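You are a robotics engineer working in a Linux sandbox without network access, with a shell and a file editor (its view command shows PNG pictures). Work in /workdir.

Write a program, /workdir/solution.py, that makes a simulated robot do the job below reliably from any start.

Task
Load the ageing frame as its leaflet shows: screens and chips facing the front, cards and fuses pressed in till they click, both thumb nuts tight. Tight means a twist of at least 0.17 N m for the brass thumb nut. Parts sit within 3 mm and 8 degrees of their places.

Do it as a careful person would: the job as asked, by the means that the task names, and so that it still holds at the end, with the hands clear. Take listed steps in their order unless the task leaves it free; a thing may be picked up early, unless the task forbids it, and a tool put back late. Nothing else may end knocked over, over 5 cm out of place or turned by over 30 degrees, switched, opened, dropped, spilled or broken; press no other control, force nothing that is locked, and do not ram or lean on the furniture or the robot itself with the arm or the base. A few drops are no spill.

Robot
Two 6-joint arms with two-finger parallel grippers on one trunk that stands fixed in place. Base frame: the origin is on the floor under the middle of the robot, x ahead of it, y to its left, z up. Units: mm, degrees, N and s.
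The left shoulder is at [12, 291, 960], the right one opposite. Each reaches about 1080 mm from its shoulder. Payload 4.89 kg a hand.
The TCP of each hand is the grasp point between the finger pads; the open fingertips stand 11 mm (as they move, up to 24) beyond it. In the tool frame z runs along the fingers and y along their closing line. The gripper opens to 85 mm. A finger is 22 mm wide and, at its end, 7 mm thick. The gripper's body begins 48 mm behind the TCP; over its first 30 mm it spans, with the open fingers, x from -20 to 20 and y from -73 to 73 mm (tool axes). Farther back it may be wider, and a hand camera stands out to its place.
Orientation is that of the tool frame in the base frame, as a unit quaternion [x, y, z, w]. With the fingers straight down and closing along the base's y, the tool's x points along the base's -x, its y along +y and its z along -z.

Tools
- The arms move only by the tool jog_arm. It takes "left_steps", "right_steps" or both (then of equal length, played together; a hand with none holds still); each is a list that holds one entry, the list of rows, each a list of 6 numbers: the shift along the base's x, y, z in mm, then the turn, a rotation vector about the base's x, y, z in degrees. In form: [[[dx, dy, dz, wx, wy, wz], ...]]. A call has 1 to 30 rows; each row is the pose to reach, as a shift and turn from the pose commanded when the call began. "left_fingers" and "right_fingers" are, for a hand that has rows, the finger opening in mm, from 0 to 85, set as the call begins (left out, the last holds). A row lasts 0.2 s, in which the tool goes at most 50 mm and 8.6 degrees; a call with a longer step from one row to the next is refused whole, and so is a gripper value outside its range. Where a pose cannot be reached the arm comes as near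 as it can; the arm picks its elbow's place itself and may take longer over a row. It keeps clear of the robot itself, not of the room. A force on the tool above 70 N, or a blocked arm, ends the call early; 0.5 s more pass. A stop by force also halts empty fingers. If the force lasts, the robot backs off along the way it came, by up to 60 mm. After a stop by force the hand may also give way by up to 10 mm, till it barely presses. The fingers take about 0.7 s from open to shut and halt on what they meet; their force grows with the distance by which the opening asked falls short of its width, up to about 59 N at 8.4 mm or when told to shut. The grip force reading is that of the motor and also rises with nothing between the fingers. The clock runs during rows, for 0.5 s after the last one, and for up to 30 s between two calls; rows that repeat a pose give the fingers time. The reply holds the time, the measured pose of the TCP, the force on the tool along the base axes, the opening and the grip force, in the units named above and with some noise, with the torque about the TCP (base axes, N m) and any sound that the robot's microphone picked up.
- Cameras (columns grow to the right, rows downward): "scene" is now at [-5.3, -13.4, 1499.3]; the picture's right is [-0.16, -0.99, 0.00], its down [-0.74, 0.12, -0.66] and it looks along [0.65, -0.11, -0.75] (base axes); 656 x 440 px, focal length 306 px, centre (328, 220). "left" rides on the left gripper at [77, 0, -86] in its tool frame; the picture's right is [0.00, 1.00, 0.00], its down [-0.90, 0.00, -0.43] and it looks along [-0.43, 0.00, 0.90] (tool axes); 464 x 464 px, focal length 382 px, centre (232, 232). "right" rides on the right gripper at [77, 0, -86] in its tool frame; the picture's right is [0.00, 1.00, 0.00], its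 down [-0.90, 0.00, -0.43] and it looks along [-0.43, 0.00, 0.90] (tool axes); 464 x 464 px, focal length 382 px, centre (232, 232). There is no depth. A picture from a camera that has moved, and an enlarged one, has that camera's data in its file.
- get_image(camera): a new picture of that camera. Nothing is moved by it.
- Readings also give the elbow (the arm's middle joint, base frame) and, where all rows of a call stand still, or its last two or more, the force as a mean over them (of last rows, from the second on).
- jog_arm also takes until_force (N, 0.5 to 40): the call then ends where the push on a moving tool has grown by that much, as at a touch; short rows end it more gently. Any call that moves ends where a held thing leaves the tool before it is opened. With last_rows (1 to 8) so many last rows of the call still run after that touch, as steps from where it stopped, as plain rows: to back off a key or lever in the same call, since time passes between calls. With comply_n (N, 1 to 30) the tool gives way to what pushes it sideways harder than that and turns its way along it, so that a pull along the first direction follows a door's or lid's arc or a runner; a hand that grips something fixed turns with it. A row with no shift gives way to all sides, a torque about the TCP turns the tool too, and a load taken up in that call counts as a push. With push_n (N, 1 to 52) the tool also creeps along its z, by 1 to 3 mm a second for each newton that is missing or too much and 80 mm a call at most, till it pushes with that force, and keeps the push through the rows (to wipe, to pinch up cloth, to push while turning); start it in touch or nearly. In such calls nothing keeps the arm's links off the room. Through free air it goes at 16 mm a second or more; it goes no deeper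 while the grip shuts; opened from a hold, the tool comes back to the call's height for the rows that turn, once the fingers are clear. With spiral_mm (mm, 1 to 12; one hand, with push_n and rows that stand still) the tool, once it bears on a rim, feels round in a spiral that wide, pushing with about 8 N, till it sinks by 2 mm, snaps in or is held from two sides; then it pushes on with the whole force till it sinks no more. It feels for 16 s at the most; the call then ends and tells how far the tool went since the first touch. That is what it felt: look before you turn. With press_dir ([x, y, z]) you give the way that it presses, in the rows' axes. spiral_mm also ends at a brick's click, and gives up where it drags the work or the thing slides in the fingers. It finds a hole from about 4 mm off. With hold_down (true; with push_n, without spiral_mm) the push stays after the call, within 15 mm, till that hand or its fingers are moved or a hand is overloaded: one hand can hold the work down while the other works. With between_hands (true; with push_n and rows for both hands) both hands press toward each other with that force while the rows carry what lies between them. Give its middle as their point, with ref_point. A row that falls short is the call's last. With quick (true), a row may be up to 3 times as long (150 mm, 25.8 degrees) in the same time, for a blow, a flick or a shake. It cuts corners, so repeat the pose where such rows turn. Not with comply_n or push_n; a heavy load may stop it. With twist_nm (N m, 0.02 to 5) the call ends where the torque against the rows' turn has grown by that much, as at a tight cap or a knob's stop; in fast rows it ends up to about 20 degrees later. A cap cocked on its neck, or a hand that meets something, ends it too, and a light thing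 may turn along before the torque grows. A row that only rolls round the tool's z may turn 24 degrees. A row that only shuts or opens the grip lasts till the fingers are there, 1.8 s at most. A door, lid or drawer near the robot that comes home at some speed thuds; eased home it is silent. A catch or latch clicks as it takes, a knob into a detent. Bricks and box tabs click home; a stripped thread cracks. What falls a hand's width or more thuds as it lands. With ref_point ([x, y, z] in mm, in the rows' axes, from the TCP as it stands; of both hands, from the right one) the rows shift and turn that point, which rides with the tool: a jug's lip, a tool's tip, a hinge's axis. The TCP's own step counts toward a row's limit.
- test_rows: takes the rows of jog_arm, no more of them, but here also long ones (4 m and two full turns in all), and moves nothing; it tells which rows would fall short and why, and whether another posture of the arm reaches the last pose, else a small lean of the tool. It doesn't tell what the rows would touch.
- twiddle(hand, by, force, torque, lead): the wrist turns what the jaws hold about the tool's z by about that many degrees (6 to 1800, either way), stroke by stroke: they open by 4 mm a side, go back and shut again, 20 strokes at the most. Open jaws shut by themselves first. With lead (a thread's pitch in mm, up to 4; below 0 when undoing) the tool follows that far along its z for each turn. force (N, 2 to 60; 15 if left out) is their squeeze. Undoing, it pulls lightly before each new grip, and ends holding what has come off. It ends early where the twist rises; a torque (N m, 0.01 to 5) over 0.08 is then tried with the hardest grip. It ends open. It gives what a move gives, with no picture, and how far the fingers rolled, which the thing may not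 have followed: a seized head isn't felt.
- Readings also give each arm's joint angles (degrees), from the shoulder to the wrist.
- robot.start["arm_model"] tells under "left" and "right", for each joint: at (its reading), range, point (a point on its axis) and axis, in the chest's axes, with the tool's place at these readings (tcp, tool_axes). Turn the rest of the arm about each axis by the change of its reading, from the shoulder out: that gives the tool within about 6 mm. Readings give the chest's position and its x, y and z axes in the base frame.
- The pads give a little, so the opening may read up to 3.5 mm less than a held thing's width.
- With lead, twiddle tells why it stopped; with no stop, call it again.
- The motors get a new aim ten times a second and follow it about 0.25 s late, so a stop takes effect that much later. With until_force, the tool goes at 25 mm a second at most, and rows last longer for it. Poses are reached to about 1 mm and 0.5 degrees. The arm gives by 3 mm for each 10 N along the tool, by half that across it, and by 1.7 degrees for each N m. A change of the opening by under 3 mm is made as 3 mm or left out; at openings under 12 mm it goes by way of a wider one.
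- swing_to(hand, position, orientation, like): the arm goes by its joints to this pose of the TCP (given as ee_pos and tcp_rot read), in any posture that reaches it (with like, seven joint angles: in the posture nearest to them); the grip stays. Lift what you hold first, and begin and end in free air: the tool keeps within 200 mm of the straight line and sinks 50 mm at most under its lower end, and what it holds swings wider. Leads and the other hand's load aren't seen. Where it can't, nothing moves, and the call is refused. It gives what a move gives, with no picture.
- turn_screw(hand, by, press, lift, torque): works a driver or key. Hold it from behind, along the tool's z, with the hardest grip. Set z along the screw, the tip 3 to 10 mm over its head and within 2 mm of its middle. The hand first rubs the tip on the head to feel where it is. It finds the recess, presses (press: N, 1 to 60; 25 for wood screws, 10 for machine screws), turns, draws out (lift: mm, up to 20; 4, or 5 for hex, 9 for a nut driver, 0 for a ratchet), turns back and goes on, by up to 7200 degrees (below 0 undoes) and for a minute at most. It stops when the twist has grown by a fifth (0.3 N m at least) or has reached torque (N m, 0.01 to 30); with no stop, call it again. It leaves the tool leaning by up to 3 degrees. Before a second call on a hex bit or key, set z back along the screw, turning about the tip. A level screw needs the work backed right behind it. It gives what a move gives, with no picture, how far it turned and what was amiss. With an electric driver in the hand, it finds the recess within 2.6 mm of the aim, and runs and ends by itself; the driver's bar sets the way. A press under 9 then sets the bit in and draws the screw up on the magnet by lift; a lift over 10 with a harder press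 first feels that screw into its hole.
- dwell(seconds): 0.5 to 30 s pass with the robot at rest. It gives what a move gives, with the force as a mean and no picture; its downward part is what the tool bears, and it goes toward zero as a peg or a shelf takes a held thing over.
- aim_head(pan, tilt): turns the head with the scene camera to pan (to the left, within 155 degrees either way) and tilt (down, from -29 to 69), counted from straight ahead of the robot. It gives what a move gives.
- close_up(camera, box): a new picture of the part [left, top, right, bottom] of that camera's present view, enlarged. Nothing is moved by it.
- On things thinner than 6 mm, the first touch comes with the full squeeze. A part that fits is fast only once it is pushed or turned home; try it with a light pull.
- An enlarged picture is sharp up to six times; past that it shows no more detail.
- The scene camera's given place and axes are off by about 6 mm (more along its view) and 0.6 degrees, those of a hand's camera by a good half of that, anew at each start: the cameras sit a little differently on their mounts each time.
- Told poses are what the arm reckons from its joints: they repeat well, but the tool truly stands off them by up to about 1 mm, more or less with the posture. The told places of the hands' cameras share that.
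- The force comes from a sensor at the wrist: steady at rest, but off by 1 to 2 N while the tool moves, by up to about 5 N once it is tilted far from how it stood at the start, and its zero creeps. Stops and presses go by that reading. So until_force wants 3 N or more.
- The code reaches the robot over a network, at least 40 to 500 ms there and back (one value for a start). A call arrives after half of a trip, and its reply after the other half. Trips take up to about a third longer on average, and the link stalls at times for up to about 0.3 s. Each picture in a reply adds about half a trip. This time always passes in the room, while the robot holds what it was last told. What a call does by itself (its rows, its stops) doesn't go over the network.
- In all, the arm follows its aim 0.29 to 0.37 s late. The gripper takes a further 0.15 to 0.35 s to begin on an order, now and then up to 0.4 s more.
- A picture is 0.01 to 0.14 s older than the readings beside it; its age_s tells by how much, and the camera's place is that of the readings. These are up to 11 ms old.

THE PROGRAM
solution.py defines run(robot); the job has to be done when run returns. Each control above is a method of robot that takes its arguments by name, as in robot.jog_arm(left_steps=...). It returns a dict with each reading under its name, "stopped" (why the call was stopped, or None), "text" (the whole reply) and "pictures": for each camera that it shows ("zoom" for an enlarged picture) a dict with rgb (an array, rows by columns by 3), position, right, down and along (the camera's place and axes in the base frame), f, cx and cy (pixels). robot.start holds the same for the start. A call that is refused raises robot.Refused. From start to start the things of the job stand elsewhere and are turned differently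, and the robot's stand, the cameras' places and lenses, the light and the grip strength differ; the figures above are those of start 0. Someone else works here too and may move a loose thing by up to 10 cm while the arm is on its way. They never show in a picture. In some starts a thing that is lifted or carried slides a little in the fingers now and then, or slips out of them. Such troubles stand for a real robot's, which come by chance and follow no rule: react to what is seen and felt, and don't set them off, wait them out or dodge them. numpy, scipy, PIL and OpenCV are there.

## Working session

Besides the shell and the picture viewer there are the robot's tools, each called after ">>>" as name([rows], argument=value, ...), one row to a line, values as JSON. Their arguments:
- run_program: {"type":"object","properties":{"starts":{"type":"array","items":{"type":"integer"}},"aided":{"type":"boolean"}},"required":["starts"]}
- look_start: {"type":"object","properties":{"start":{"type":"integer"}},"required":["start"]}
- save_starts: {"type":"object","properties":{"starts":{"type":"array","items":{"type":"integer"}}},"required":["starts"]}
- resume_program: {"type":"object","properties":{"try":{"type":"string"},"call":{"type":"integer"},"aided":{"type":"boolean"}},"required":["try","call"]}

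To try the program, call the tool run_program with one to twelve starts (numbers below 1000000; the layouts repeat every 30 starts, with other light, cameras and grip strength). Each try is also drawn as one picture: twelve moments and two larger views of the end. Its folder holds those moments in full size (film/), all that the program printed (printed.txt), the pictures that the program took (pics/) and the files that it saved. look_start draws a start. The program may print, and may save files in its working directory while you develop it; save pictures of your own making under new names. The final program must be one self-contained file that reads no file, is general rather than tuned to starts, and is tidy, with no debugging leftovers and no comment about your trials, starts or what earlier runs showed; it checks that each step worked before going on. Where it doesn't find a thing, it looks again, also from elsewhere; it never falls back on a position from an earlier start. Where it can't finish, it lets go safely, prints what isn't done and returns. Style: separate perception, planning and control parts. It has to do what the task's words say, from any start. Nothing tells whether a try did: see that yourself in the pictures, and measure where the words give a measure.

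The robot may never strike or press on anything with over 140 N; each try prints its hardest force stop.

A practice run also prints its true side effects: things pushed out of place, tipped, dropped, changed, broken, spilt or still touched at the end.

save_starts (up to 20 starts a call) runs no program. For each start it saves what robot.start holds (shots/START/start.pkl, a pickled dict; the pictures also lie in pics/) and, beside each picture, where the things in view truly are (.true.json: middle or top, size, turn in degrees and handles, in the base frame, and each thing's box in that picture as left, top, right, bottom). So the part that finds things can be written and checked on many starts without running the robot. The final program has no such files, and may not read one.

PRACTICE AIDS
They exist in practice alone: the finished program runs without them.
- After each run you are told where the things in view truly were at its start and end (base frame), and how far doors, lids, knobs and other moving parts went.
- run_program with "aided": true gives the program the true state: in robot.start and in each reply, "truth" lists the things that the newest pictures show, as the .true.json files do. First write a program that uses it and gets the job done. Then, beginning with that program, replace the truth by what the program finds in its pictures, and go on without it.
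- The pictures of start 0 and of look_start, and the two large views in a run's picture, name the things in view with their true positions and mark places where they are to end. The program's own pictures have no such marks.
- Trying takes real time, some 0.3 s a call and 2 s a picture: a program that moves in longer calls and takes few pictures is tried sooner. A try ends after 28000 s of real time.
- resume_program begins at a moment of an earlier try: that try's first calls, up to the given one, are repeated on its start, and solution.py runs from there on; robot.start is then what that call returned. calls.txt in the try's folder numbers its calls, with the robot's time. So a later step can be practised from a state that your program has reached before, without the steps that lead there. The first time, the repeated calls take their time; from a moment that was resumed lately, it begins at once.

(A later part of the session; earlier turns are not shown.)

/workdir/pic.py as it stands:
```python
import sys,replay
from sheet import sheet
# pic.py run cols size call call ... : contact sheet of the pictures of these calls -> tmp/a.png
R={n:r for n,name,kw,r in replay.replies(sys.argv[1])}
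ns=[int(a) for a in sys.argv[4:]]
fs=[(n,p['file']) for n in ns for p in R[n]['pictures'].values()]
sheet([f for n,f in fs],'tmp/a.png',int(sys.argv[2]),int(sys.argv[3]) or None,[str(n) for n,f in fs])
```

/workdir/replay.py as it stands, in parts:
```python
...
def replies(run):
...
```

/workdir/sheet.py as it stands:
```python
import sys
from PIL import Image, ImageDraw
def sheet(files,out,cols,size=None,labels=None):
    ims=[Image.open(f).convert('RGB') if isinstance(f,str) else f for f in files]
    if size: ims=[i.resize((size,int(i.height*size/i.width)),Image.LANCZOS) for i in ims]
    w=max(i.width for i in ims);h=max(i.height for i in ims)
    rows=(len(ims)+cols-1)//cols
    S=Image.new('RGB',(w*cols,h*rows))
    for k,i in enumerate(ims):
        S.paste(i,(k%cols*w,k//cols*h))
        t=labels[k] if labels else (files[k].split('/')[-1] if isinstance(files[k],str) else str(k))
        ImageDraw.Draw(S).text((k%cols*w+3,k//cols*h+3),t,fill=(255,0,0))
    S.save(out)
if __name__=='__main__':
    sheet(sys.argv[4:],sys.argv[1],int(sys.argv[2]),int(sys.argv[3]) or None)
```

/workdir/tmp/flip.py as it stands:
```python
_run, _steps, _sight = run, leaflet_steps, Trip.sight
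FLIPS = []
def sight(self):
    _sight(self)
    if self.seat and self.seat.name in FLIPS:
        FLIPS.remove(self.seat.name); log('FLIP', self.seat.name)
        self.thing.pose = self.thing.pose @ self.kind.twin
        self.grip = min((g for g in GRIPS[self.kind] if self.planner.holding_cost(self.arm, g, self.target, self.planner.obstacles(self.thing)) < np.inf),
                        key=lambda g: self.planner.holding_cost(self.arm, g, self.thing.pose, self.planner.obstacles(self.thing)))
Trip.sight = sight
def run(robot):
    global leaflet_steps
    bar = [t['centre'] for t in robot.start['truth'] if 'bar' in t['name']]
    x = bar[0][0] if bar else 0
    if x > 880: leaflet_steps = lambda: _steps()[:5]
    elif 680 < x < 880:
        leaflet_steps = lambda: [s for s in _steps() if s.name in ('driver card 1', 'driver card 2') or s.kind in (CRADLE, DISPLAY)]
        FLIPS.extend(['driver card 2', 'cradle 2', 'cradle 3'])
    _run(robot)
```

>>> run_program(starts=[201,207,206,21], aided=true)

```text
start 201: the program ran to its end; ended at 416 s after 200 calls; force stops 0; side effects: none; picture: runs/043_start201/film.png
truly, at the start (base frame, mm): brown module cradle middle [638.0, 51.0, 766.0], turned -47.0 degrees; burn-in display middle [529.0, -85.0, 774.0], turned -45.0 degrees; brown module cradle middle [679.0, 82.0, 766.0], turned -46.0 degrees; burn-in display middle [553.0, -61.0, 774.0], turned -45.0 degrees; brown module cradle middle [720.0, 107.0, 766.0], turned -42.0 degrees; burn-in display middle [577.0, -37.0, 774.0], turned -45.0 degrees; brown module cradle middle [742.0, 146.0, 766.0], turned -47.0 degrees; burn-in display middle [601.0, -13.0, 774.0], turned -45.0 degrees; red clamp bar middle [896.0, -61.0,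 744.0], turned -48.0 degrees; purple blade fuse middle [834.0, -390.0, 755.0], turned -45.0 degrees; green driver card middle [954.0, -288.0, 766.0], turned -45.0 degrees; purple blade fuse middle [858.0, -366.0, 755.0], turned -45.0 degrees; green driver card middle [978.0, -264.0, 766.0], turned -45.0 degrees; purple blade fuse middle [882.0, -342.0, 755.0], turned -45.0 degrees; green driver card middle [1026.0, -216.0, 766.0], turned -45.0 degrees; purple blade fuse middle [906.0, -318.0, 755.0], turned -45.0 degrees
truly, at the end (base frame, mm): brown module cradle middle [638.0, 51.0, 766.0], turned -47.0 degrees; burn-in display middle [529.0, -85.0, 774.0], turned -45.0 degrees; brown module cradle middle [679.0, 82.0, 766.0], turned -46.0 degrees; burn-in display middle [553.0, -61.0, 774.0], turned -45.0 degrees; brown module cradle middle [720.0, 107.0, 766.0], turned -42.0 degrees; burn-in display middle [577.0, -37.0, 774.0], turned -45.0 degrees; brown module cradle middle [742.0, 146.0, 766.0], turned -47.0 degrees; burn-in display middle [601.0, -13.0, 774.0], turned -45.0 degrees; red clamp bar middle [896.0, -61.0, 744.0], turned -48.0 degrees; purple blade fuse middle [834.0, -390.0, 755.0], turned -45.0 degrees; green driver card middle [812.0, -83.0, 790.0], turned -45.0 degrees; purple blade fuse middle [858.0, -366.0, 755.0], turned -45.0 degrees; green driver card middle [844.0, -114.0, 790.0], turned -45.0 degrees; purple blade fuse middle [882.0, -342.0, 755.0], turned -45.0 degrees; green driver card middle [875.0, -145.0, 790.0], turned -45.0 degrees; purple blade fuse middle [906.0, -318.0, 755.0], turned -45.0 degrees
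driver card 3: it doesn't lie as it was last seen
driver card 4: it doesn't lie as it was last seen
The frame is loaded.

start 207: the program ran to its end; ended at 2113 s after 931 calls; force stops 0; side effects: none; picture: runs/043_start207/film.png
truly, at the start (base frame, mm): brown module cradle middle [402.0, -22.0, 766.0], turned -47.0 degrees; burn-in display middle [317.0, -155.0, 774.0], turned -45.0 degrees; brown module cradle middle [464.0, -7.0, 766.0], turned -44.0 degrees; burn-in display middle [341.0, -131.0, 774.0], turned -45.0 degrees; brown module cradle middle [494.0, 35.0, 766.0], turned -51.0 degrees; burn-in display middle [365.0, -107.0, 774.0], turned -45.0 degrees; brown module cradle middle [542.0, 83.0, 766.0], turned -37.0 degrees; burn-in display middle [389.0, -83.0, 774.0], turned -45.0 degrees; red clamp bar middle [664.0, -131.0, 744.0], turned -43.0 degrees; purple blade fuse middle [622.0, -460.0, 755.0], turned -45.0 degrees; green driver card middle [742.0, -359.0, 766.0], turned -45.0 degrees; purple blade fuse middle [572.0, -417.0, 743.0], turned 94.0 degrees; green driver card middle [766.0, -335.0, 766.0], turned -45.0 degrees; purple blade fuse middle [670.0, -412.0, 755.0], turned -45.0 degrees; green driver card middle [814.0, -286.0, 766.0], turned -45.0 degrees; purple blade fuse middle [694.0, -388.0, 755.0], turned -45.0 degrees
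truly, at the end (base frame, mm): brown module cradle middle [481.0, -221.0, 794.0], turned -45.0 degrees; burn-in display middle [317.0, -155.0, 774.0], turned -45.0 degrees; brown module cradle middle [515.0, -187.0, 794.0], turned -45.0 degrees; burn-in display middle [612.0, -284.0, 804.0], turned -45.0 degrees; brown module cradle middle [577.0, -317.0, 794.0], turned -45.0 degrees; burn-in display middle [516.0, -188.0, 804.0], turned -45.0 degrees; brown module cradle middle [612.0, -283.0, 794.0], turned -45.0 degrees; burn-in display middle [578.0, -318.0, 804.0], turned -45.0 degrees; red clamp bar middle [622.0, -175.0, 817.0], turned -45.0 degrees; purple blade fuse middle [572.0, -182.0, 779.0], turned -45.0 degrees; green driver card middle [694.0, -247.0, 790.0], turned -45.0 degrees; purple blade fuse middle [666.0, -275.0, 779.0], turned 135.0 degrees; purple blade fuse middle [634.0, -244.0, 779.0], turned -45.0 degrees; green driver card middle [600.0, -153.0, 790.0], turned -45.0 degrees; blue pattern card middle [561.0, -114.0, 790.0], turned -45.0 degrees; brass thumb nut middle [717.0, -270.0, 828.0], turned -129.0 degrees
thumb nut 2: the fingers didn't get hold of it
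cradle 3: it slipped out of the fingers
Stopped: no part for display 4 was found within reach
Not done: display 4

start 206: the program ran to its end; ended at 651 s after 301 calls; force stops 0; side effects: none; picture: runs/043_start206/film.png
truly, at the start (base frame, mm): brown module cradle middle [549.0, 50.0, 766.0], turned -62.0 degrees; burn-in display middle [458.0, -85.0, 774.0], turned -45.0 degrees; brown module cradle middle [595.0, 90.0, 766.0], turned -49.0 degrees; burn-in display middle [482.0, -61.0, 774.0], turned -45.0 degrees; brown module cradle middle [635.0, 126.0, 766.0], turned -42.0 degrees; burn-in display middle [506.0, -37.0, 774.0], turned -45.0 degrees; brown module cradle middle [684.0, 169.0, 766.0], turned -57.0 degrees; burn-in display middle [530.0, -13.0, 774.0], turned -45.0 degrees; red clamp bar middle [814.0, -70.0, 744.0], turned -45.0 degrees; purple blade fuse middle [830.0, -400.0, 743.0], turned 43.0 degrees; green driver card middle [883.0, -288.0, 766.0], turned -45.0 degrees; purple blade fuse middle [787.0, -366.0, 755.0], turned -45.0 degrees; green driver card middle [907.0, -264.0, 766.0], turned -45.0 degrees; purple blade fuse middle [811.0, -342.0, 755.0], turned -45.0 degrees; green driver card middle [955.0, -216.0, 766.0], turned -45.0 degrees; purple blade fuse middle [835.0, -318.0, 755.0], turned -45.0 degrees
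truly, at the end (base frame, mm): brown module cradle middle [719.0, -247.0, 794.0], turned -45.0 degrees; burn-in display middle [753.0, -213.0, 804.0], turned -45.0 degrees; brown module cradle middle [622.0, -151.0, 794.0], turned -45.0 degrees; burn-in display middle [657.0, -118.0, 804.0], turned -45.0 degrees; brown module cradle middle [753.0, -213.0, 794.0], turned -45.0 degrees; burn-in display middle [719.0, -247.0, 804.0], turned -45.0 degrees; brown module cradle middle [657.0, -117.0, 794.0], turned -45.0 degrees; burn-in display middle [623.0, -151.0, 804.0], turned -45.0 degrees; red clamp bar middle [814.0, -70.0, 744.0], turned -45.0 degrees; purple blade fuse middle [830.0, -400.0, 743.0], turned 43.0 degrees; green driver card middle [772.0, -115.0, 790.0], turned 135.0 degrees; purple blade fuse middle [787.0, -366.0, 755.0], turned -45.0 degrees; green driver card middle [742.0, -83.0, 790.0], turned -45.0 degrees; purple blade fuse middle [811.0, -342.0, 755.0], turned -45.0 degrees; green driver card middle [955.0, -216.0, 766.0], turned -45.0 degrees; purple blade fuse middle [835.0, -318.0, 755.0], turned -45.0 degrees
cradle 2: the fingers didn't get hold of it
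cradle 3: the fingers didn't get hold of it
The frame is loaded.

start 21: the program ran to its end; ended at 392 s after 193 calls; force stops 0; side effects: none; picture: runs/043_start21/film.png
truly, at the start (base frame, mm): brown module cradle middle [638.0, 51.0, 766.0], turned -47.0 degrees; burn-in display middle [529.0, -85.0, 774.0], turned -45.0 degrees; brown module cradle middle [679.0, 82.0, 766.0], turned -46.0 degrees; burn-in display middle [553.0, -61.0, 774.0], turned -45.0 degrees; brown module cradle middle [720.0, 107.0, 766.0], turned -42.0 degrees; burn-in display middle [577.0, -37.0, 774.0], turned -45.0 degrees; brown module cradle middle [742.0, 146.0, 766.0], turned -47.0 degrees; burn-in display middle [601.0, -13.0, 774.0], turned -45.0 degrees; red clamp bar middle [896.0, -61.0, 744.0], turned -48.0 degrees; purple blade fuse middle [834.0, -390.0, 755.0], turned -45.0 degrees; green driver card middle [954.0, -288.0, 766.0], turned -45.0 degrees; purple blade fuse middle [858.0, -366.0, 755.0], turned -45.0 degrees; green driver card middle [978.0, -264.0, 766.0], turned -45.0 degrees; purple blade fuse middle [882.0, -342.0, 755.0], turned -45.0 degrees; green driver card middle [1026.0, -216.0, 766.0], turned -45.0 degrees; purple blade fuse middle [906.0, -318.0, 755.0], turned -45.0 degrees
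truly, at the end (base frame, mm): brown module cradle middle [638.0, 51.0, 766.0], turned -47.0 degrees; burn-in display middle [529.0, -85.0, 774.0], turned -45.0 degrees; brown module cradle middle [679.0, 82.0, 766.0], turned -46.0 degrees; burn-in display middle [553.0, -61.0, 774.0], turned -45.0 degrees; brown module cradle middle [720.0, 107.0, 766.0], turned -42.0 degrees; burn-in display middle [577.0, -37.0, 774.0], turned -45.0 degrees; brown module cradle middle [742.0, 146.0, 766.0], turned -47.0 degrees; burn-in display middle [601.0, -13.0, 774.0], turned -45.0 degrees; red clamp bar middle [896.0, -61.0, 744.0], turned -48.0 degrees; purple blade fuse middle [834.0, -390.0, 755.0], turned -45.0 degrees; green driver card middle [812.0, -83.0, 790.0], turned -45.0 degrees; purple blade fuse middle [858.0, -366.0, 755.0], turned -45.0 degrees; green driver card middle [844.0, -114.0, 790.0], turned -45.0 degrees; purple blade fuse middle [882.0, -342.0, 755.0], turned -45.0 degrees; green driver card middle [875.0, -145.0, 790.0], turned -45.0 degrees; purple blade fuse middle [906.0, -318.0, 755.0], turned -45.0 degrees
driver card 3: the grip doesn't suit
driver card 3: it doesn't lie as it was last seen
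The frame is loaded.
```

```bash
cd /workdir; grep -v "  >" runs/043_start207/log.txt | grep -v "settle\|as taken\|  slid" | awk '/MOVE display 3/{f=1} f' | cut -c1-200 | head -70; echo; grep "reversed\|FLIP\|review\|closely" runs/043_start206/log.txt | cut -c1-150
```

```text
[821 1927s] MOVE display 3 seat right ((2, 0, 38), 0, 0, 5.50, , , 0.00) 0.42 from [-239.5   -34.88  -23.95    1.54    0.01   -0.18]
[823 1930s] inspect display 0 [-239.17  -36.53  -23.95    0.19   -0.1     0.13] moved [-0.94 -1.4   0.01 -1.04  0.88  0.3 ] 0.87 143.00
[830 1944s] take 0.16 2.10 [ 0.19 -0.19  0.26] [-0.3  -0.06  0.09]
[834 1951s] in hand [ 0.03  0.   -0.01  0.09  0.    0.14 -0.05 -0.    0.27  0.07] 0.85 92.00 truth (([1.  0.2 0.1], 90, 0, (816.00, 876.00)))
[835 1956s] above [ 59.89 -69.21  48.72  -0.14   0.05  -0.08]
[837 1963s] contact [ 59.89 -68.94   5.92  -0.14   0.05   0.07]
[839 1963s] in hand [ 0.03  0.   -0.   -0.02 -0.01  0.05  0.05 -0.    0.19  0.05] 0.91 80.00 truth (([0.7 0.1 0.2], 90, 0, (774.00, 834.00)))
[839 1963s] lies at [-0.04  0.15 -0.08 -0.05  0.11  0.02]
[843 1973s] seated [ 60.05 -68.73   6.04   0.11  -0.25   0.3 ] 0.97 ()
[848 1977s] trace display [-246.48 -130.32  -16.  ]
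[852 1987s] any pose display [-33.] [0.] (0)
[852 1987s] any pose display [-83. -38. -62. -10. -73. -30.] [0.11 0.09 0.14 0.3  0.1  0.17] (0, 0, 0, 0, 0, 0)
[852 1987s] study display 2 [-228.41 -110.57  -70.      0.      0.     44.98] 0.00 0 ()
[854 1997s] any pose display [-51.] [0.] (0)
[854 1997s] any pose display [ -13.  -13.  -16.  -26.  -74. -102.] [0.25 0.28 0.18 0.13 0.11 0.08] (0, 0, 0, 0, 0, 0)
[854 1997s] study display 3 [-228.41 -110.57  -70.      0.      0.     44.98] 0.00 0 ()
[854 1997s] search (display) [-229.75  118.85  -28.  ]
[859 2012s] search (display) [-260.  110.  -28.]
[864 2015s] search (display) [-20. 110. -28.]
[869 2020s] search (display) [-260. -110.  -28.]
[874 2025s] search (display) [ -20. -110.  -28.]
[879 2030s] search (display) [220. 110. -28.]
[884 2036s] search (display) [ 220. -110.  -28.]
[889 2040s] search (display) [-229.75  118.85  -28.  ]
[894 2049s] found display [-413.02  -23.05   30.  ] -45.01 0.04 score 0.50 0.00
[894 2049s] trace display [-468.51  -44.09  -16.  ]
[898 2062s] any pose display [-42.] [0.] (0)
[898 2062s] any pose display [-0. -0. -0. -0. -0. -0.] [0. 0. 0. 0. 0. 0.] (0, 0, 0, 0, 0, 0)
[898 2062s] study display 2 [-450.43  -24.33  -70.      0.      0.     44.98] 0.00 0 ()
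[900 2069s] any pose display [-63.] [0.] (0)
[900 2069s] any pose display [-0. -0. -0. -0. -0. -0.] [0. 0. 0. 0. 0. 0.] (0, 0, 0, 0, 0, 0)
[900 2069s] study display 3 [-450.43  -24.33  -70.      0.      0.     44.98] 0.00 0 ()
[900 2069s] search (display) [-260.  110.  -28.]
[905 2079s] search (display) [-20. 110. -28.]
[910 2084s] search (display) [-260. -110.  -28.]
[915 2089s] search (display) [ -20. -110.  -28.]
[920 2094s] search (display) [220. 110. -28.]
[925 2100s] search (display) [ 220. -110.  -28.]
[931 2113s] STOPPED no part for display 4 was found within reach

[51 116s] reversed? green driver card -0.00
[53 120s] FLIP driver card 2
[77 173s] reversed? green driver card 0.00
[106 237s] reversed? cradle -4.94
[108 241s] FLIP cradle 2
[138 303s] reversed? cradle -4.98
[144 320s] FLIP cradle 3
[174 382s] reversed? cradle -4.98
[200 440s] reversed? cradle -5.07
[298 640s] reversed? green driver card -0.59
[298 640s] review driver card 1 [-0.27 -0.23 -0.1  -0.24  0.2   0.09] 0.95 37.00
[298 640s] reversed? green driver card 1.00
[298 640s] review driver card 2 [   0.22   -0.95   -0.74    0.65    0.5  -179.83] 0.51 37.00
[300 646s] reversed? green driver card -0.00
[300 646s]   closely [-0.97 -0.33 -0.11  2.19 -2.06 -0.48] 0.94 82.00
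[300 646s] reversed? cradle -2.27
[300 646s] review cradle 1 [-0.    0.06 -0.02  0.11 -0.01  0.04] 1.00 31.00
[300 646s] reversed? cradle -2.24
[300 646s] review cradle 2 [ 0.05  0.03  0.    0.1  -0.02  0.2 ] 1.00 36.00
[300 646s] reversed? cradle -2.21
[300 646s] review cradle 3 [-0.03  0.22 -0.11 -0.02 -0.18  0.15] 0.97 31.00
[300 646s] reversed? cradle -2.02
[300 646s] review cradle 4 [-0.08  0.27 -0.12  0.01 -0.16  0.17] 0.97 38.00
[300 646s] review display 1 [-0.39  0.54 -0.18 -0.31  0.52  0.54] 0.83 44.00
[300 646s] review display 2 [ 0.24 -0.18 -0.42 -0.02 -0.18  0.6 ] 0.81 46.00
[300 646s] review display 3 [-0.24  0.95 -0.72  0.3   0.15  0.71] 0.93 44.00
[300 646s] review display 4 [-0.11  0.55 -0.57  0.14  0.16  0.81] 0.96 46.00
```

```bash
cd /workdir && for s in 201 21; do echo == $s; grep -v "  >" runs/043_start$s/log.txt | grep -v "settle\|as taken\|  slid\|reversed\|review" | awk '/MOVE driver card 3/{f=1} f' | cut -c1-210 | head -64; done
```

```text
== 201
[98 210s] MOVE driver card 3 (rest, [212.89  18.93 -23.95   0.     0.    -0.  ]) right ((0, 0, 39), 180, 35, 4.50, , , 0.00) 13.21 from [211.78 119.55 -23.99   1.6    0.03   0.22]
[100 221s] inspect green driver card 0 [213.92 119.44 -24.     1.08   0.     0.05] moved [ 1.43 -1.59 -0.01 -0.39  0.35 -0.17] 0.99 162.00
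[106 233s] take 0.68 8.40 [0.2  0.14 1.09] [-0.01 -0.11  0.09]
[110 237s] in hand [-0.14  0.   -0.09 -0.04  0.05  0.04 -0.18 -0.02  0.    0.  ] 1.00 48.00 truth (([-1.2  0.6  0.8], 2, 0, (761.00, 805.00)))
[110 237s] frame as seen [0. 0. 0.] 0.00 0
[113 245s] above [213.68  18.87  -8.    -0.11  -0.16  -0.29]
[115 248s] contact [213.34  18.65 -17.49  -0.14  -0.18  -0.19]
[116 250s] opening {} [213.59  18.48 -24.09  -0.24  -0.22  -0.22]
[118 250s] in hand [-0.2   0.   -0.15 -0.03  0.07  0.02 -0.09 -0.03  0.    0.  ] 1.00 48.00 truth (([-0.6  0.1  0.5], 1, 0, (744.00, 788.00)))
[118 250s] lies at [ 0.02 -0.68 -0.14 -0.38 -0.02 -0.26]
[120 256s] MOVE driver card 3 seat right ((0, 0, 39), 0, 0, 4.50, , , 0.00) 0.33 from [213.38  18.47 -24.09  -0.25  -0.29  -0.26]
[122 263s] inspect green driver card 0 [212.53  15.85 -24.09   0.41  -0.26  -0.19] moved [-2.46 -1.25 -0.01  0.49 -0.45  0.07] 0.80 178.00
[122 263s] MISHAP driver card 3 it doesn't lie as it was last seen
[126 270s] any pose green driver card [106.] [0.98] (1)
[126 270s] facing green driver card -0.89 1.00 1.00 ((0.00, -0.00), (0.44, -0.44))
[126 270s] study green driver card 2 [212.28  19.03 -24.31   4.62   0.32  -0.15] 1.00 197.00 (([0.5 0.1 0.8], 5, 5, (744.00, 788.00)))
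[126 270s] MOVE driver card 3 seat right ((0, 0, 39), 0, 0, 4.50, , , 0.00) 0.63 from [212.28  19.03 -24.31   4.62   0.32  -0.15]
[128 275s] inspect green driver card 2 [212.17  19.32 -24.29   5.16   0.35   0.07] moved [ 0.13  0.27  0.02  0.4  -0.36  0.22] 0.98 183.00
[128 275s]   together [ 0.12  0.24  0.04  0.38 -0.26  0.21] 0.98 381.00
[135 288s] take -0.43 7.90 [-0.78  0.13 -0.53] [ 0.18  0.22 -0.05]
[139 294s] in hand [-0.06 -0.   -0.02  0.11 -0.02 -0.04  0.05 -0.   -0.04  0.04] 0.92 118.00 truth (([0.6 0.3 0.2], 0, 0, (783.00, 827.00)))
[139 294s] frame as seen [-0.2   0.04  0.02] 0.98 134.00
[142 302s] above [55.66 63.27 14.93 -0.07  0.09 -0.02]
[144 305s] contact [55.96 63.2   5.53 -0.22  0.16 -0.03]
[145 309s] push 12 [55.96 62.98  0.03 -0.15  0.31 -0.02]
[145 309s] eased [55.96 62.98  0.03 -0.15  0.31 -0.02]
[149 314s] seated [55.99 63.13 -0.07  0.09 -0.   -0.01] 0.98 (([56.69 63.37 22.38], (768.00, 812.00), -45.00, 0))
[149 314s] MOVE driver card 4 (rest, [212.19  19.29 -24.27   0.     0.    -0.  ]) right ((0, 0, 28), -90, 28, 4, , , 0.00) 15.28 from [211.56 153.66 -23.98   1.89   0.02   0.19]
[151 322s] inspect green driver card 0 [213.27 154.65 -23.98   2.05   0.03  -0.04] moved [ 1.9  -0.5  -0.01  0.11 -0.1  -0.23] 1.00 157.00
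[158 334s] take 0.23 34.10 [-0.52  0.05  0.31] [-0.06  0.17  0.16]
[162 338s] in hand [ 0.33  0.    0.3  -0.07  0.88  0.01 -0.02  0.    0.03  0.  ] 0.87 52.00 truth ()
[162 338s] frame as seen [0. 0. 0.] 0.00 0
[165 346s] above [212.11  19.32  -8.3   -0.19   0.21   0.05]
[167 350s] contact [212.89  19.11 -24.28   0.01   0.04  -0.05]
[169 350s] in hand [ 0.07 -0.    0.05 -0.02  0.08  0.01  0.    0.01  0.    0.  ] 0.94 33.00 truth ()
[169 350s] lies at [ 0.45 -0.54 -0.03  0.08 -0.05 -0.07]
[171 357s] MOVE driver card 4 seat right ((0, 0, 39), 0, 0, 4.50, , , 0.00) 0.28 from [212.89  19.23 -24.3    0.09   0.02  -0.07]
[173 362s] inspect green driver card 0 [212.23  18.96 -24.18  -4.58   0.05   0.19] moved [-0.66  0.28  0.12 -3.29  3.32  0.26] 0.85 174.00
[173 362s] MISHAP driver card 4 it doesn't lie as it was last seen
[177 368s] any pose green driver card [117.] [0.96] (1)
[177 368s] facing green driver card -1.00 0.96 0.96 ((-0.00, 0.00), (0.50, -0.50))
[177 368s] study green driver card 2 [212.61  18.63 -24.87  -5.05   0.11   0.06] 0.96 200.00 ()
[177 368s] MOVE driver card 4 seat right ((0, 0, 39), 180, 10, 4.50, , , 0.00) 5.74 from [212.61  18.63 -24.87  -5.05   0.11   0.06]
[179 373s] inspect green driver card 2 [212.65  18.29 -24.87  -4.99   0.12  -0.04] moved [-0.21 -0.27  0.    0.04 -0.04 -0.1 ] 0.99 165.00
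[179 373s]   together [-0.02 -0.08  0.43  0.16 -0.22 -0.26] 0.94 415.00
[184 384s] take -0.05 7.90 [-0.3  -0.03  0.  ] [0.18 0.03 0.13]
[188 389s] in hand [-0.06 -0.   -0.06  0.34 -0.05  0.04 -0.07 -0.    0.19  0.1 ] 0.84 128.00 truth ()
[188 389s] frame as seen [ 0.53 -0.12 -0.03] 0.86 138.00
[191 398s] above [100.64  62.91  15.41   0.1    0.37   0.23]
[193 402s] contact [100.29  62.84   0.81   0.1    0.37   0.23]
[194 405s] push 12 [100.4   62.76  -0.39  -0.06   0.18   0.11]
[194 405s] eased [100.4   62.76  -0.39  -0.06   0.18   0.11]
[198 410s] seated [100.39  63.08  -0.03   0.02  -0.02   0.02] 0.77 ()
== 21
[99 205s] MOVE driver card 3 seat right ((0, 0, 39), 180, 28, 4.50, , , 0.00) 15.78 from [211.03 119.21 -23.98   1.56   0.03   0.19]
[101 208s] inspect green driver card 0 [213.78 119.99 -23.99   1.56   0.03   0.06] moved [ 2.5  -1.39 -0.    0.01  0.   -0.13] 1.00 154.00
[101 208s] MISHAP driver card 3 the grip doesn't suit
[101 208s] MOVE driver card 3 (rest, [212.81  19.09 -23.95   0.     0.     0.  ]) right ((0, 0, 39), 180, 35, 4.50, , , 0.00) 13.28 from [213.78 119.99 -23.99   1.56   0.03   0.06]
[103 218s] inspect green driver card 0 [213.64 119.57 -24.     1.11   0.01   0.1 ] moved [-0.4  -0.2  -0.02 -0.34  0.3   0.04] 0.98 160.00
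[109 229s] take 0.19 8.00 [-0.21  0.36  0.07] [-0.2   0.16 -0.07]
[113 233s] in hand [ 0.08  0.    0.09 -0.02 -0.02  0.03 -0.12  0.01  0.    0.  ] 1.00 48.00 truth (([-0.2  0.7  0. ], 2, 0, (760.00, 804.00)))
[113 233s] frame as seen [0. 0. 0.] 0.00 0
[114 237s] above [212.78  18.93  -7.85   0.05   0.16   0.25]
[116 240s] contact [213.24  18.67 -19.14  -0.14   0.05   0.15]
[117 243s] deeper [213.27  18.59 -23.83  -0.21   0.02   0.02]
[119 243s] in hand [ 0.02  0.    0.05 -0.01  0.01  0.01 -0.04  0.    0.    0.  ] 1.00 48.00 truth (([-0.2  0.4 -0.1], 1, 0, (744.00, 788.00)))
[119 243s] lies at [ 0.   -0.71  0.08 -0.14  0.16  0.01]
[121 250s] MOVE driver card 3 seat right ((0, 0, 39), 0, 0, 4.50, , , 0.00) 0.32 from [213.32  18.59 -23.87  -0.21   0.01   0.01]
[123 257s] inspect green driver card 0 [212.53  16.43 -23.87   1.17   0.04  -0.24] moved [-2.08 -0.97 -0.01  1.   -0.96 -0.25] 0.85 178.00
[123 257s] MISHAP driver card 3 it doesn't lie as it was last seen
[127 263s] any pose green driver card [101.] [1.] (1)
[127 263s] facing green driver card -0.89 0.99 0.99 ((0.00, -0.00), (0.44, -0.44))
[127 263s] study green driver card 2 [212.41  18.84 -24.52   4.42   0.41  -0.12] 0.99 183.00 (([0.5 0.5 0.6], 5, 4, (744.00, 788.00)))
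[127 263s] MOVE driver card 3 seat right ((0, 0, 39), 0, 0, 4.50, , , 0.00) 0.62 from [212.41  18.84 -24.52   4.42   0.41  -0.12]
[129 268s] inspect green driver card 2 [212.47  19.21 -24.49   4.98   0.43   0.  ] moved [ 0.3   0.22  0.03  0.41 -0.39  0.12] 1.00 173.00
[129 268s]   together [ 0.3   0.25  0.07  0.39 -0.43  0.1 ] 0.99 369.00
[136 280s] take -0.16 8.00 [-0.22 -0.36 -0.19] [ 0.07  0.05 -0.23]
[140 286s] in hand [-0.11  0.   -0.1  -0.02 -0.02  0.01 -0.06 -0.01  0.03  0.09] 0.92 122.00 truth (([0.5 0.3 0.9], 0, 0, (784.00, 828.00)))
[140 286s] frame as seen [-0.06 -0.04  0.01] 1.00 135.00
[143 294s] above [56.39 62.84 14.88  0.16 -0.29  0.29]
[145 297s] contact [56.32 63.48  5.08  0.16 -0.29  0.29]
[146 301s] push 12 [56.04 63.38 -0.52  0.13  0.07  0.39]
[146 301s] eased [56.04 63.38 -0.52  0.13  0.07  0.39]
[150 306s] seated [56.25 63.23  0.02 -0.04 -0.01  0.11] 0.89 (([56.78 63.69 22.08], (768.00, 812.00), -45.00, 0))
[150 306s] MOVE driver card 4 (rest, [212.44  19.23 -24.45   0.     0.     0.  ]) right ((0, 0, 28), -90, 28, 4, , , 0.00) 15.18 from [211.55 153.7  -23.97   2.26   0.02   0.07]
[152 315s] inspect green driver card 0 [213.42 154.73 -23.98   2.17   0.02   0.02] moved [ 2.05 -0.6  -0.01 -0.07  0.07 -0.05] 1.00 158.00
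[157 324s] take 0.14 34.00 [0.17 0.62 0.26] [-0.19  0.18 -0.15]
[161 328s] in hand [ 0.22 -0.    0.15  0.04  0.2   0.02  0.01  0.03  0.06 -0.  ] 0.98 51.00 truth ()
[161 328s] frame as seen [0. 0. 0.] 0.00 0
[163 334s] above [212.17  19.24  -7.93  -0.04   0.09   0.14]
[165 339s] contact [212.71  19.36 -24.25  -0.18   0.06   0.02]
[167 339s] in hand [ 0.03  0.    0.01 -0.01  0.17 -0.01 -0.02  0.    0.    0.  ] 0.97 32.00 truth ()
[167 339s] lies at [ 0.36 -0.03  0.2   0.03  0.03  0.03]
[169 345s] MOVE driver card 4 seat right ((0, 0, 39), 0, 0, 4.50, , , 0.00) 0.28 from [212.72  19.46 -24.25  -0.     0.04   0.03]
[171 350s] inspect green driver card 0 [212.49  18.5  -24.17   3.98   0.06  -0.44] moved [-0.83 -0.52  0.08  2.83 -2.8  -0.47] 0.99 175.00
[177 360s] take -0.01 8.00 [-0.08 -0.12 -0.02] [0.18 0.19 0.24]
[181 366s] in hand [-0.01  0.    0.02 -0.27  0.05 -0.02 -0.06 -0.   -0.04 -0.04] 0.93 121.00 truth ()
[181 366s] frame as seen [-0.01 -0.08  0.01] 1.00 97.00
[184 374s] above [99.66 62.94 15.19 -0.    0.01 -0.04]
[186 378s] contact [99.88 63.15  1.29 -0.    0.01 -0.04]
[187 381s] push 12 [99.91 63.18 -0.11  0.1   0.05 -0.04]
[187 381s] eased [99.91 63.18 -0.11  0.1   0.05 -0.04]
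[191 386s] seated [100.26  63.19  -0.01   0.15   0.07   0.04] 0.87 ()
```

```bash
cd /workdir && grep "display" runs/043_start207/log.txt | grep -v "  >" | head -30 | cut -c1-170; python3 pic.py 43:207 5 380 845 846 847 848 850 852 854 871 872 873 874 912 913 914 915
```

```text
[27 55s] found display [-266.25  -37.45   30.  ] -45.16 1.54 score 0.85 0.83
[27 55s] found display [-265.93  -71.39   30.  ] -45.09 1.01 score 0.75 0.73
[27 55s] found display [-265.27 -105.21   30.  ] -45.12 0.33 score 0.51 0.71
[31 71s] trace display [-246.48 -130.32  -16.  ]
[35 81s] any pose display [-30.] [0.] (0)
[35 81s] any pose display [-52. -64. -56. -53. -65. -18.] [0.1  0.08 0.14 0.08 0.05 0.17] (0, 0, 0, 0, 0, 0)
[35 81s] study display 2 [-228.41 -110.57  -70.      0.      0.     44.98] 0.00 0 ()
[37 91s] any pose display [-45.] [0.] (0)
[37 91s] any pose display [-43. -37. -56. -53. -30. -39.] [0.16 0.2  0.14 0.15 0.27 0.12] (0, 0, 0, 0, 0, 0)
[37 91s] study display 3 [-228.41 -110.57  -70.      0.      0.     44.98] 0.00 0 ()
[37 91s] search (display) [-260. -110.  -28.]
[42 105s] search (display) [-260.  110.  -28.]
[47 110s] search (display) [ -20. -110.  -28.]
[52 115s] search (display) [-20. 110. -28.]
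[57 120s] search (display) [ 220. -110.  -28.]
[62 125s] search (display) [220. 110. -28.]
[67 130s] search (display) [-260. -110.  -28.]
[72 138s] search (display) [-260.  110.  -28.]
[77 143s] search (display) [ -20. -110.  -28.]
[82 148s] search (display) [-20. 110. -28.]
[87 153s] search (display) [ 220. -110.  -28.]
[92 158s] search (display) [220. 110. -28.]
[446 1023s] trace display [-246.48 -130.32  -16.  ]
[446 1023s] search (display) [-260. -110.  -28.]
[451 1030s] search (display) [-260.  110.  -28.]
[456 1034s] search (display) [ -20. -110.  -28.]
[461 1040s] search (display) [-20. 110. -28.]
[466 1044s] search (display) [ 220. -110.  -28.]
[471 1050s] search (display) [220. 110. -28.]
[476 1054s] search (display) [-260. -110.  -28.]
```

View /workdir/tmp/a.png

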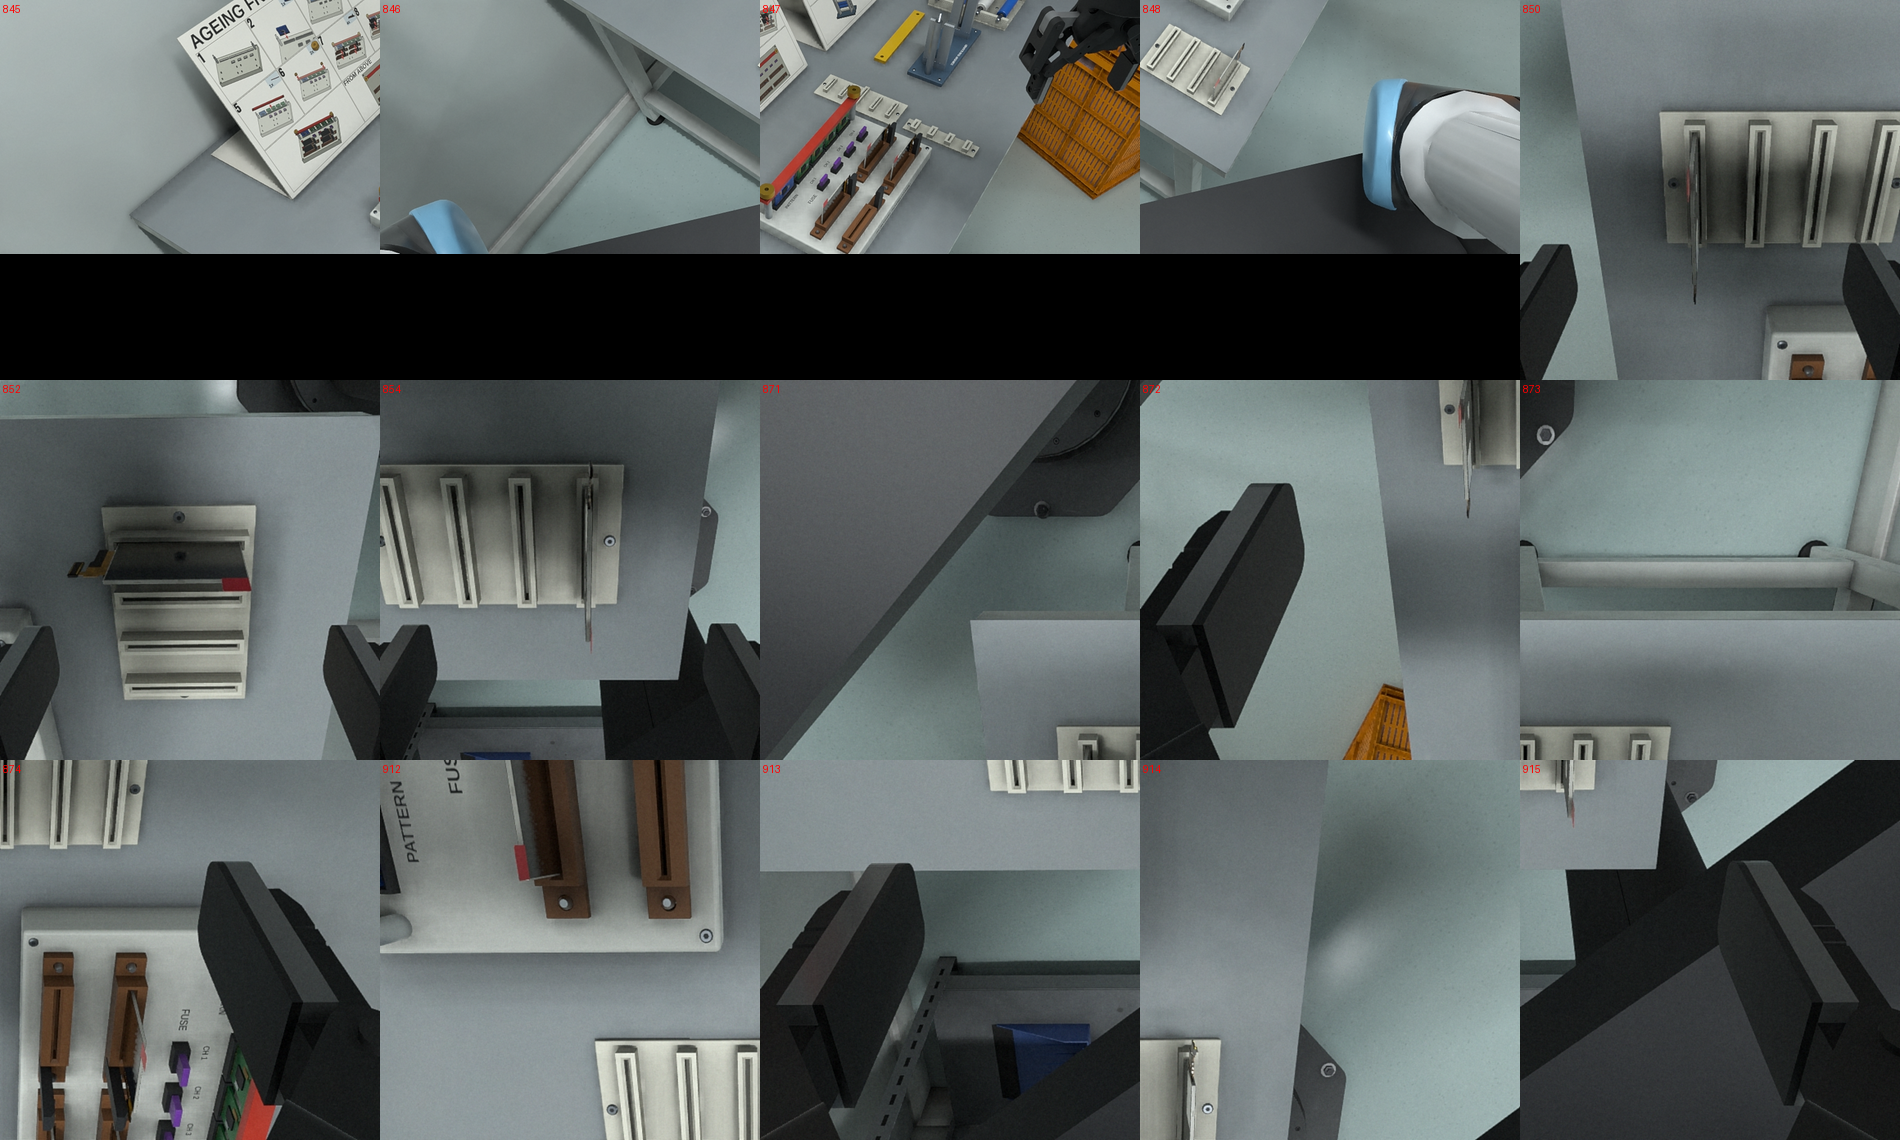

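```bash
cd /workdir; python3 - <<'E'
import glob
from sheet import sheet
d='runs/042_start201/pics/'
fs=[glob.glob(d+f'{n:03d}_*.png')[0] for n in (173,181,192,204,221,226,241,251)]
import replay
R={n:r for n,name,kw,r in replay.replies('43:201')}
fs+=[list(R[n]['pictures'].values())[0]['file'] for n in (151,161,168)]
sheet(fs,'tmp/a.png',4,450)
E
grep -n "" runs/042_start201/calls.txt | sed -n '150,200p' | cut -c1-120 | awk '{printf "%s %s %s | ", $1,$2,$4}'; sed -n 1,100p src/52_grips.py
```

```text
150:150 310.1 jog_arm | 151:151 310.2 close_up | 152:152 310.4 close_up | 153:153 314.7 jog_arm | 154:154 316.1 jog_arm | 155:155 317.4 jog_arm | 156:156 318.6 jog_arm | 157:157 320.6 jog_arm | 158:158 322.1 jog_arm | 159:159 323.7 jog_arm | 160:160 326.7 jog_arm | 161:161 326.9 close_up | 162:162 327.1 close_up | 163:163 330.9 jog_arm | 164:164 331.0 close_up | 165:165 331.2 close_up | 166:166 333.9 jog_arm | 167:167 335.1 jog_arm | 168:168 337.1 jog_arm | 169:169 338.7 jog_arm | 170:170 340.2 jog_arm | 171:171 345.0 jog_arm | 172:172 345.2 close_up | 173:173 345.4 close_up | 174:174 350.5 jog_arm | 175:175 350.6 close_up | 176:176 350.8 close_up | 177:177 353.6 jog_arm | 178:178 354.7 jog_arm | 179:179 356.7 jog_arm | 180:180 358.3 jog_arm | 181:181 359.8 jog_arm | 182:182 364.5 jog_arm | 183:183 364.7 close_up | 184:184 364.9 close_up | 185:185 369.7 jog_arm | 186:186 372.5 jog_arm | 187:187 372.6 close_up | 188:188 372.8 close_up | 189:189 377.4 jog_arm | 190:190 378.6 jog_arm | 191:191 382.1 jog_arm | 192:192 382.2 close_up | 193:193 382.4 close_up | 194:194 386.4 jog_arm | 195:195 388.4 jog_arm | 196:196 394.2 jog_arm | 197:197 394.4 close_up | 198:198 396.7 jog_arm | 199:199 398.1 jog_arm | 200:200 399.4 jog_arm | class Grip:
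    """A way to hold a part: pose is the tool's pose in the part's frame.

    The fingers close on point, along the part's y when spin is 0, and reach past it by bite. A lean
    above 0 raises the camera's side; aside moves the pads toward the camera. play is the room at each pad
    before the fingers close. With by_touch, the fingertips feel for the surface that the part lies on.
    With sideways, the part's x counts as its up. roll tips the hand about the part's x.
    """

    def __init__(self, point, spin, lean, bite, width, play=5.0, cost=0.0, aside=0.0, by_touch=False, sideways=False,
                 roll=0.0):
        self.pose = (shift(*point) @ turn(X * roll) @ turn(Y * 90 * sideways) @ turn(Z * spin) @ turn(Y * lean)
                     @ FINGERS_DOWN @ shift(aside, 0, bite - tip_reach(width)))
        self.width, self.opening, self.cost, self.by_touch = width, width + 2 * play, cost, by_touch
        self.least_width = max(width / 2, width - 3)
        self.label = (tuple(point), spin, lean, play, 'touch' * by_touch, 'sideways' * sideways, roll)  #dev


class Pinch:
    """A grip that is made up for a part in a tight spot."""

    by_touch = True

    def __init__(self, pose, width, opening, cost):
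        self.pose, self.width, self.opening, self.cost = pose, width, opening, cost
        self.least_width = min(width / 2, 3.0)
        self.label = ('pinch', width, opening, cost)  #dev

    def resembles(self, other):
        return length(step_between(self.pose, other.pose) * (1, 1, 1, 0.2, 0.2, 0.2)) < 4


def either_way(*angles):
    return [sign * angle for angle in angles for sign in (1, -1)]


FACES, EDGES = (0, 180), (90, -90)
LEANS = [0] + either_way(10, 20, 28, 35, 42)
SLANTS = either_way(33, 39, 45, 52, 60, 75, 90, 105, 120, 135)


def flat_grips(point, width, depth, leans, play, cost, sideways=False):
    """Grips by the edges of a part that lies on a face: the fingertips reach down to depth below a point in it.

    At a lean of 90 the tool stands square on the face; otherwise a corner of each pad holds the part.
    Below 62 the same grip can then hold the part upright.
    """
    grips = []
    for spin, lean in itertools.product(EDGES, leans):
        under = -depth * np.sign(spin) * np.sign(lean)
        aside = 0.0 if abs(lean) == 90 else -11.0 * np.sign(lean) * np.sign(90 - abs(lean))
        grips.append(Grip(point + under * Y, spin, lean, 0, width, play, cost, aside, True, sideways))
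    return grips


def all_round(point, spins, bite, width, play, cost, sideways=False):
    """Grips on a point from every side."""
    return [Grip(point, spin, lean, bite, width, play, cost, sideways=sideways)
            for spin in spins for lean in range(-165, 181, 15)]


def card_grips(width):
    return ([Grip((0, 0, 39), spin, lean, 8, 8, 4.5) for spin in FACES for lean in LEANS]
            + [Grip((0, 0, 28), spin, lean, 9, width, 4, 3.0) for spin in EDGES for lean in LEANS])


def fallen_card_grips(width):
    return (flat_grips((0, 0, 39), width, 2.9, SLANTS, 3.5, 2.0) + all_round((0, 0, 39), EDGES, 5, width, 3.5, 1.5)
            + all_round((0, 0, 16), EDGES, 7, width, 3.5, 4.0) + all_round((0, 0, 39), FACES, 4, 8, 4.5, 1.0)
            + flat_grips((0, 0, 22), 44, 0.5, SLANTS[4:], 3.5, 5.0, True)
            + all_round((0, 0, 22), EDGES, 7, 44, 3.5, 4.0, True))


GRIPS = {
    PATTERN_CARD: card_grips(52.0),
    DRIVER_CARD: card_grips(34.0),
    FUSE: ([Grip((0, 0, 14), spin, lean, 4.5 - abs(lean) / 9, 5, 4) for spin in FACES for lean in LEANS[:5]]
           + [Grip((0, 0, 14), spin, lean, 4.5 - abs(lean) / 9, 19, 3, 1.0) for spin in EDGES for lean in LEANS[:7]]
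           + flat_grips((0, 0, 14.5), 19, 1.8, (-35, -40), 3, 0.0)
           + flat_grips((0, 0, 13), 19, 1.8, (90, -90), 3, 0.0)
           + flat_grips((0, 0, 13), 19, 1.8, (-50, -60, 60, -75, 75, 105, -105, 120, -120, 135), 3, 0.5)),
    BAR: [Grip((x, 0, 1), spin, 0, 0, 16, 5, abs(x) / 20) for spin in FACES for x in (0, 30, -30, 60, -60)],
    NUT: [Grip((0, 0, 4.5), spin, 0, 0, 23, 5) for spin in range(0, 360, 30)],
    CRADLE: ([Grip((x, 0, 9), spin, lean, 6.5 - abs(lean) / 6, 20, 4, abs(x) / 20)
              for spin in FACES for x in (0, -25) for lean in LEANS[:7]]
             + [Grip((40, -6.25, 42), spin, lean, 8, 14, 4, 4.0) for spin in EDGES for lean in LEANS[:7]]
             + [Grip((40, -6.25, 42), spin, lean, 8, 7.5, 5, 6.0) for spin in FACES for lean in LEANS[:7]]),
    DISPLAY: [Grip((2, 0, 38), spin, lean, 8, 2.3, 5.5, spin / 60) for spin in FACES for lean in LEANS[:7]],
}

# Further grips for a bar that lies close beside something: nearer its ends, or with the hand tipped away.
HEMMED_BAR_GRIPS = [Grip((x, 0, 1 + 18.5 * np.sin(np.radians(abs(roll)))), spin, 0, 0, 16, 3,
                         1 + abs(x) / 30 + abs(roll) / 8, roll=roll)
                    for spin in FACES for x in [0] + either_way(45, 90, 120) for roll in [0] + either_way(4, 8)]

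# Further grips for parts that have fallen over.
FALLEN_GRIPS = {
    PATTERN_CARD: fallen_card_grips(52.0),
    DRIVER_CARD: fallen_card_grips(34.0),
    FUSE: [Grip((0, 0, 13), spin, lean, 1.5, 5, 4, 2.0)
```

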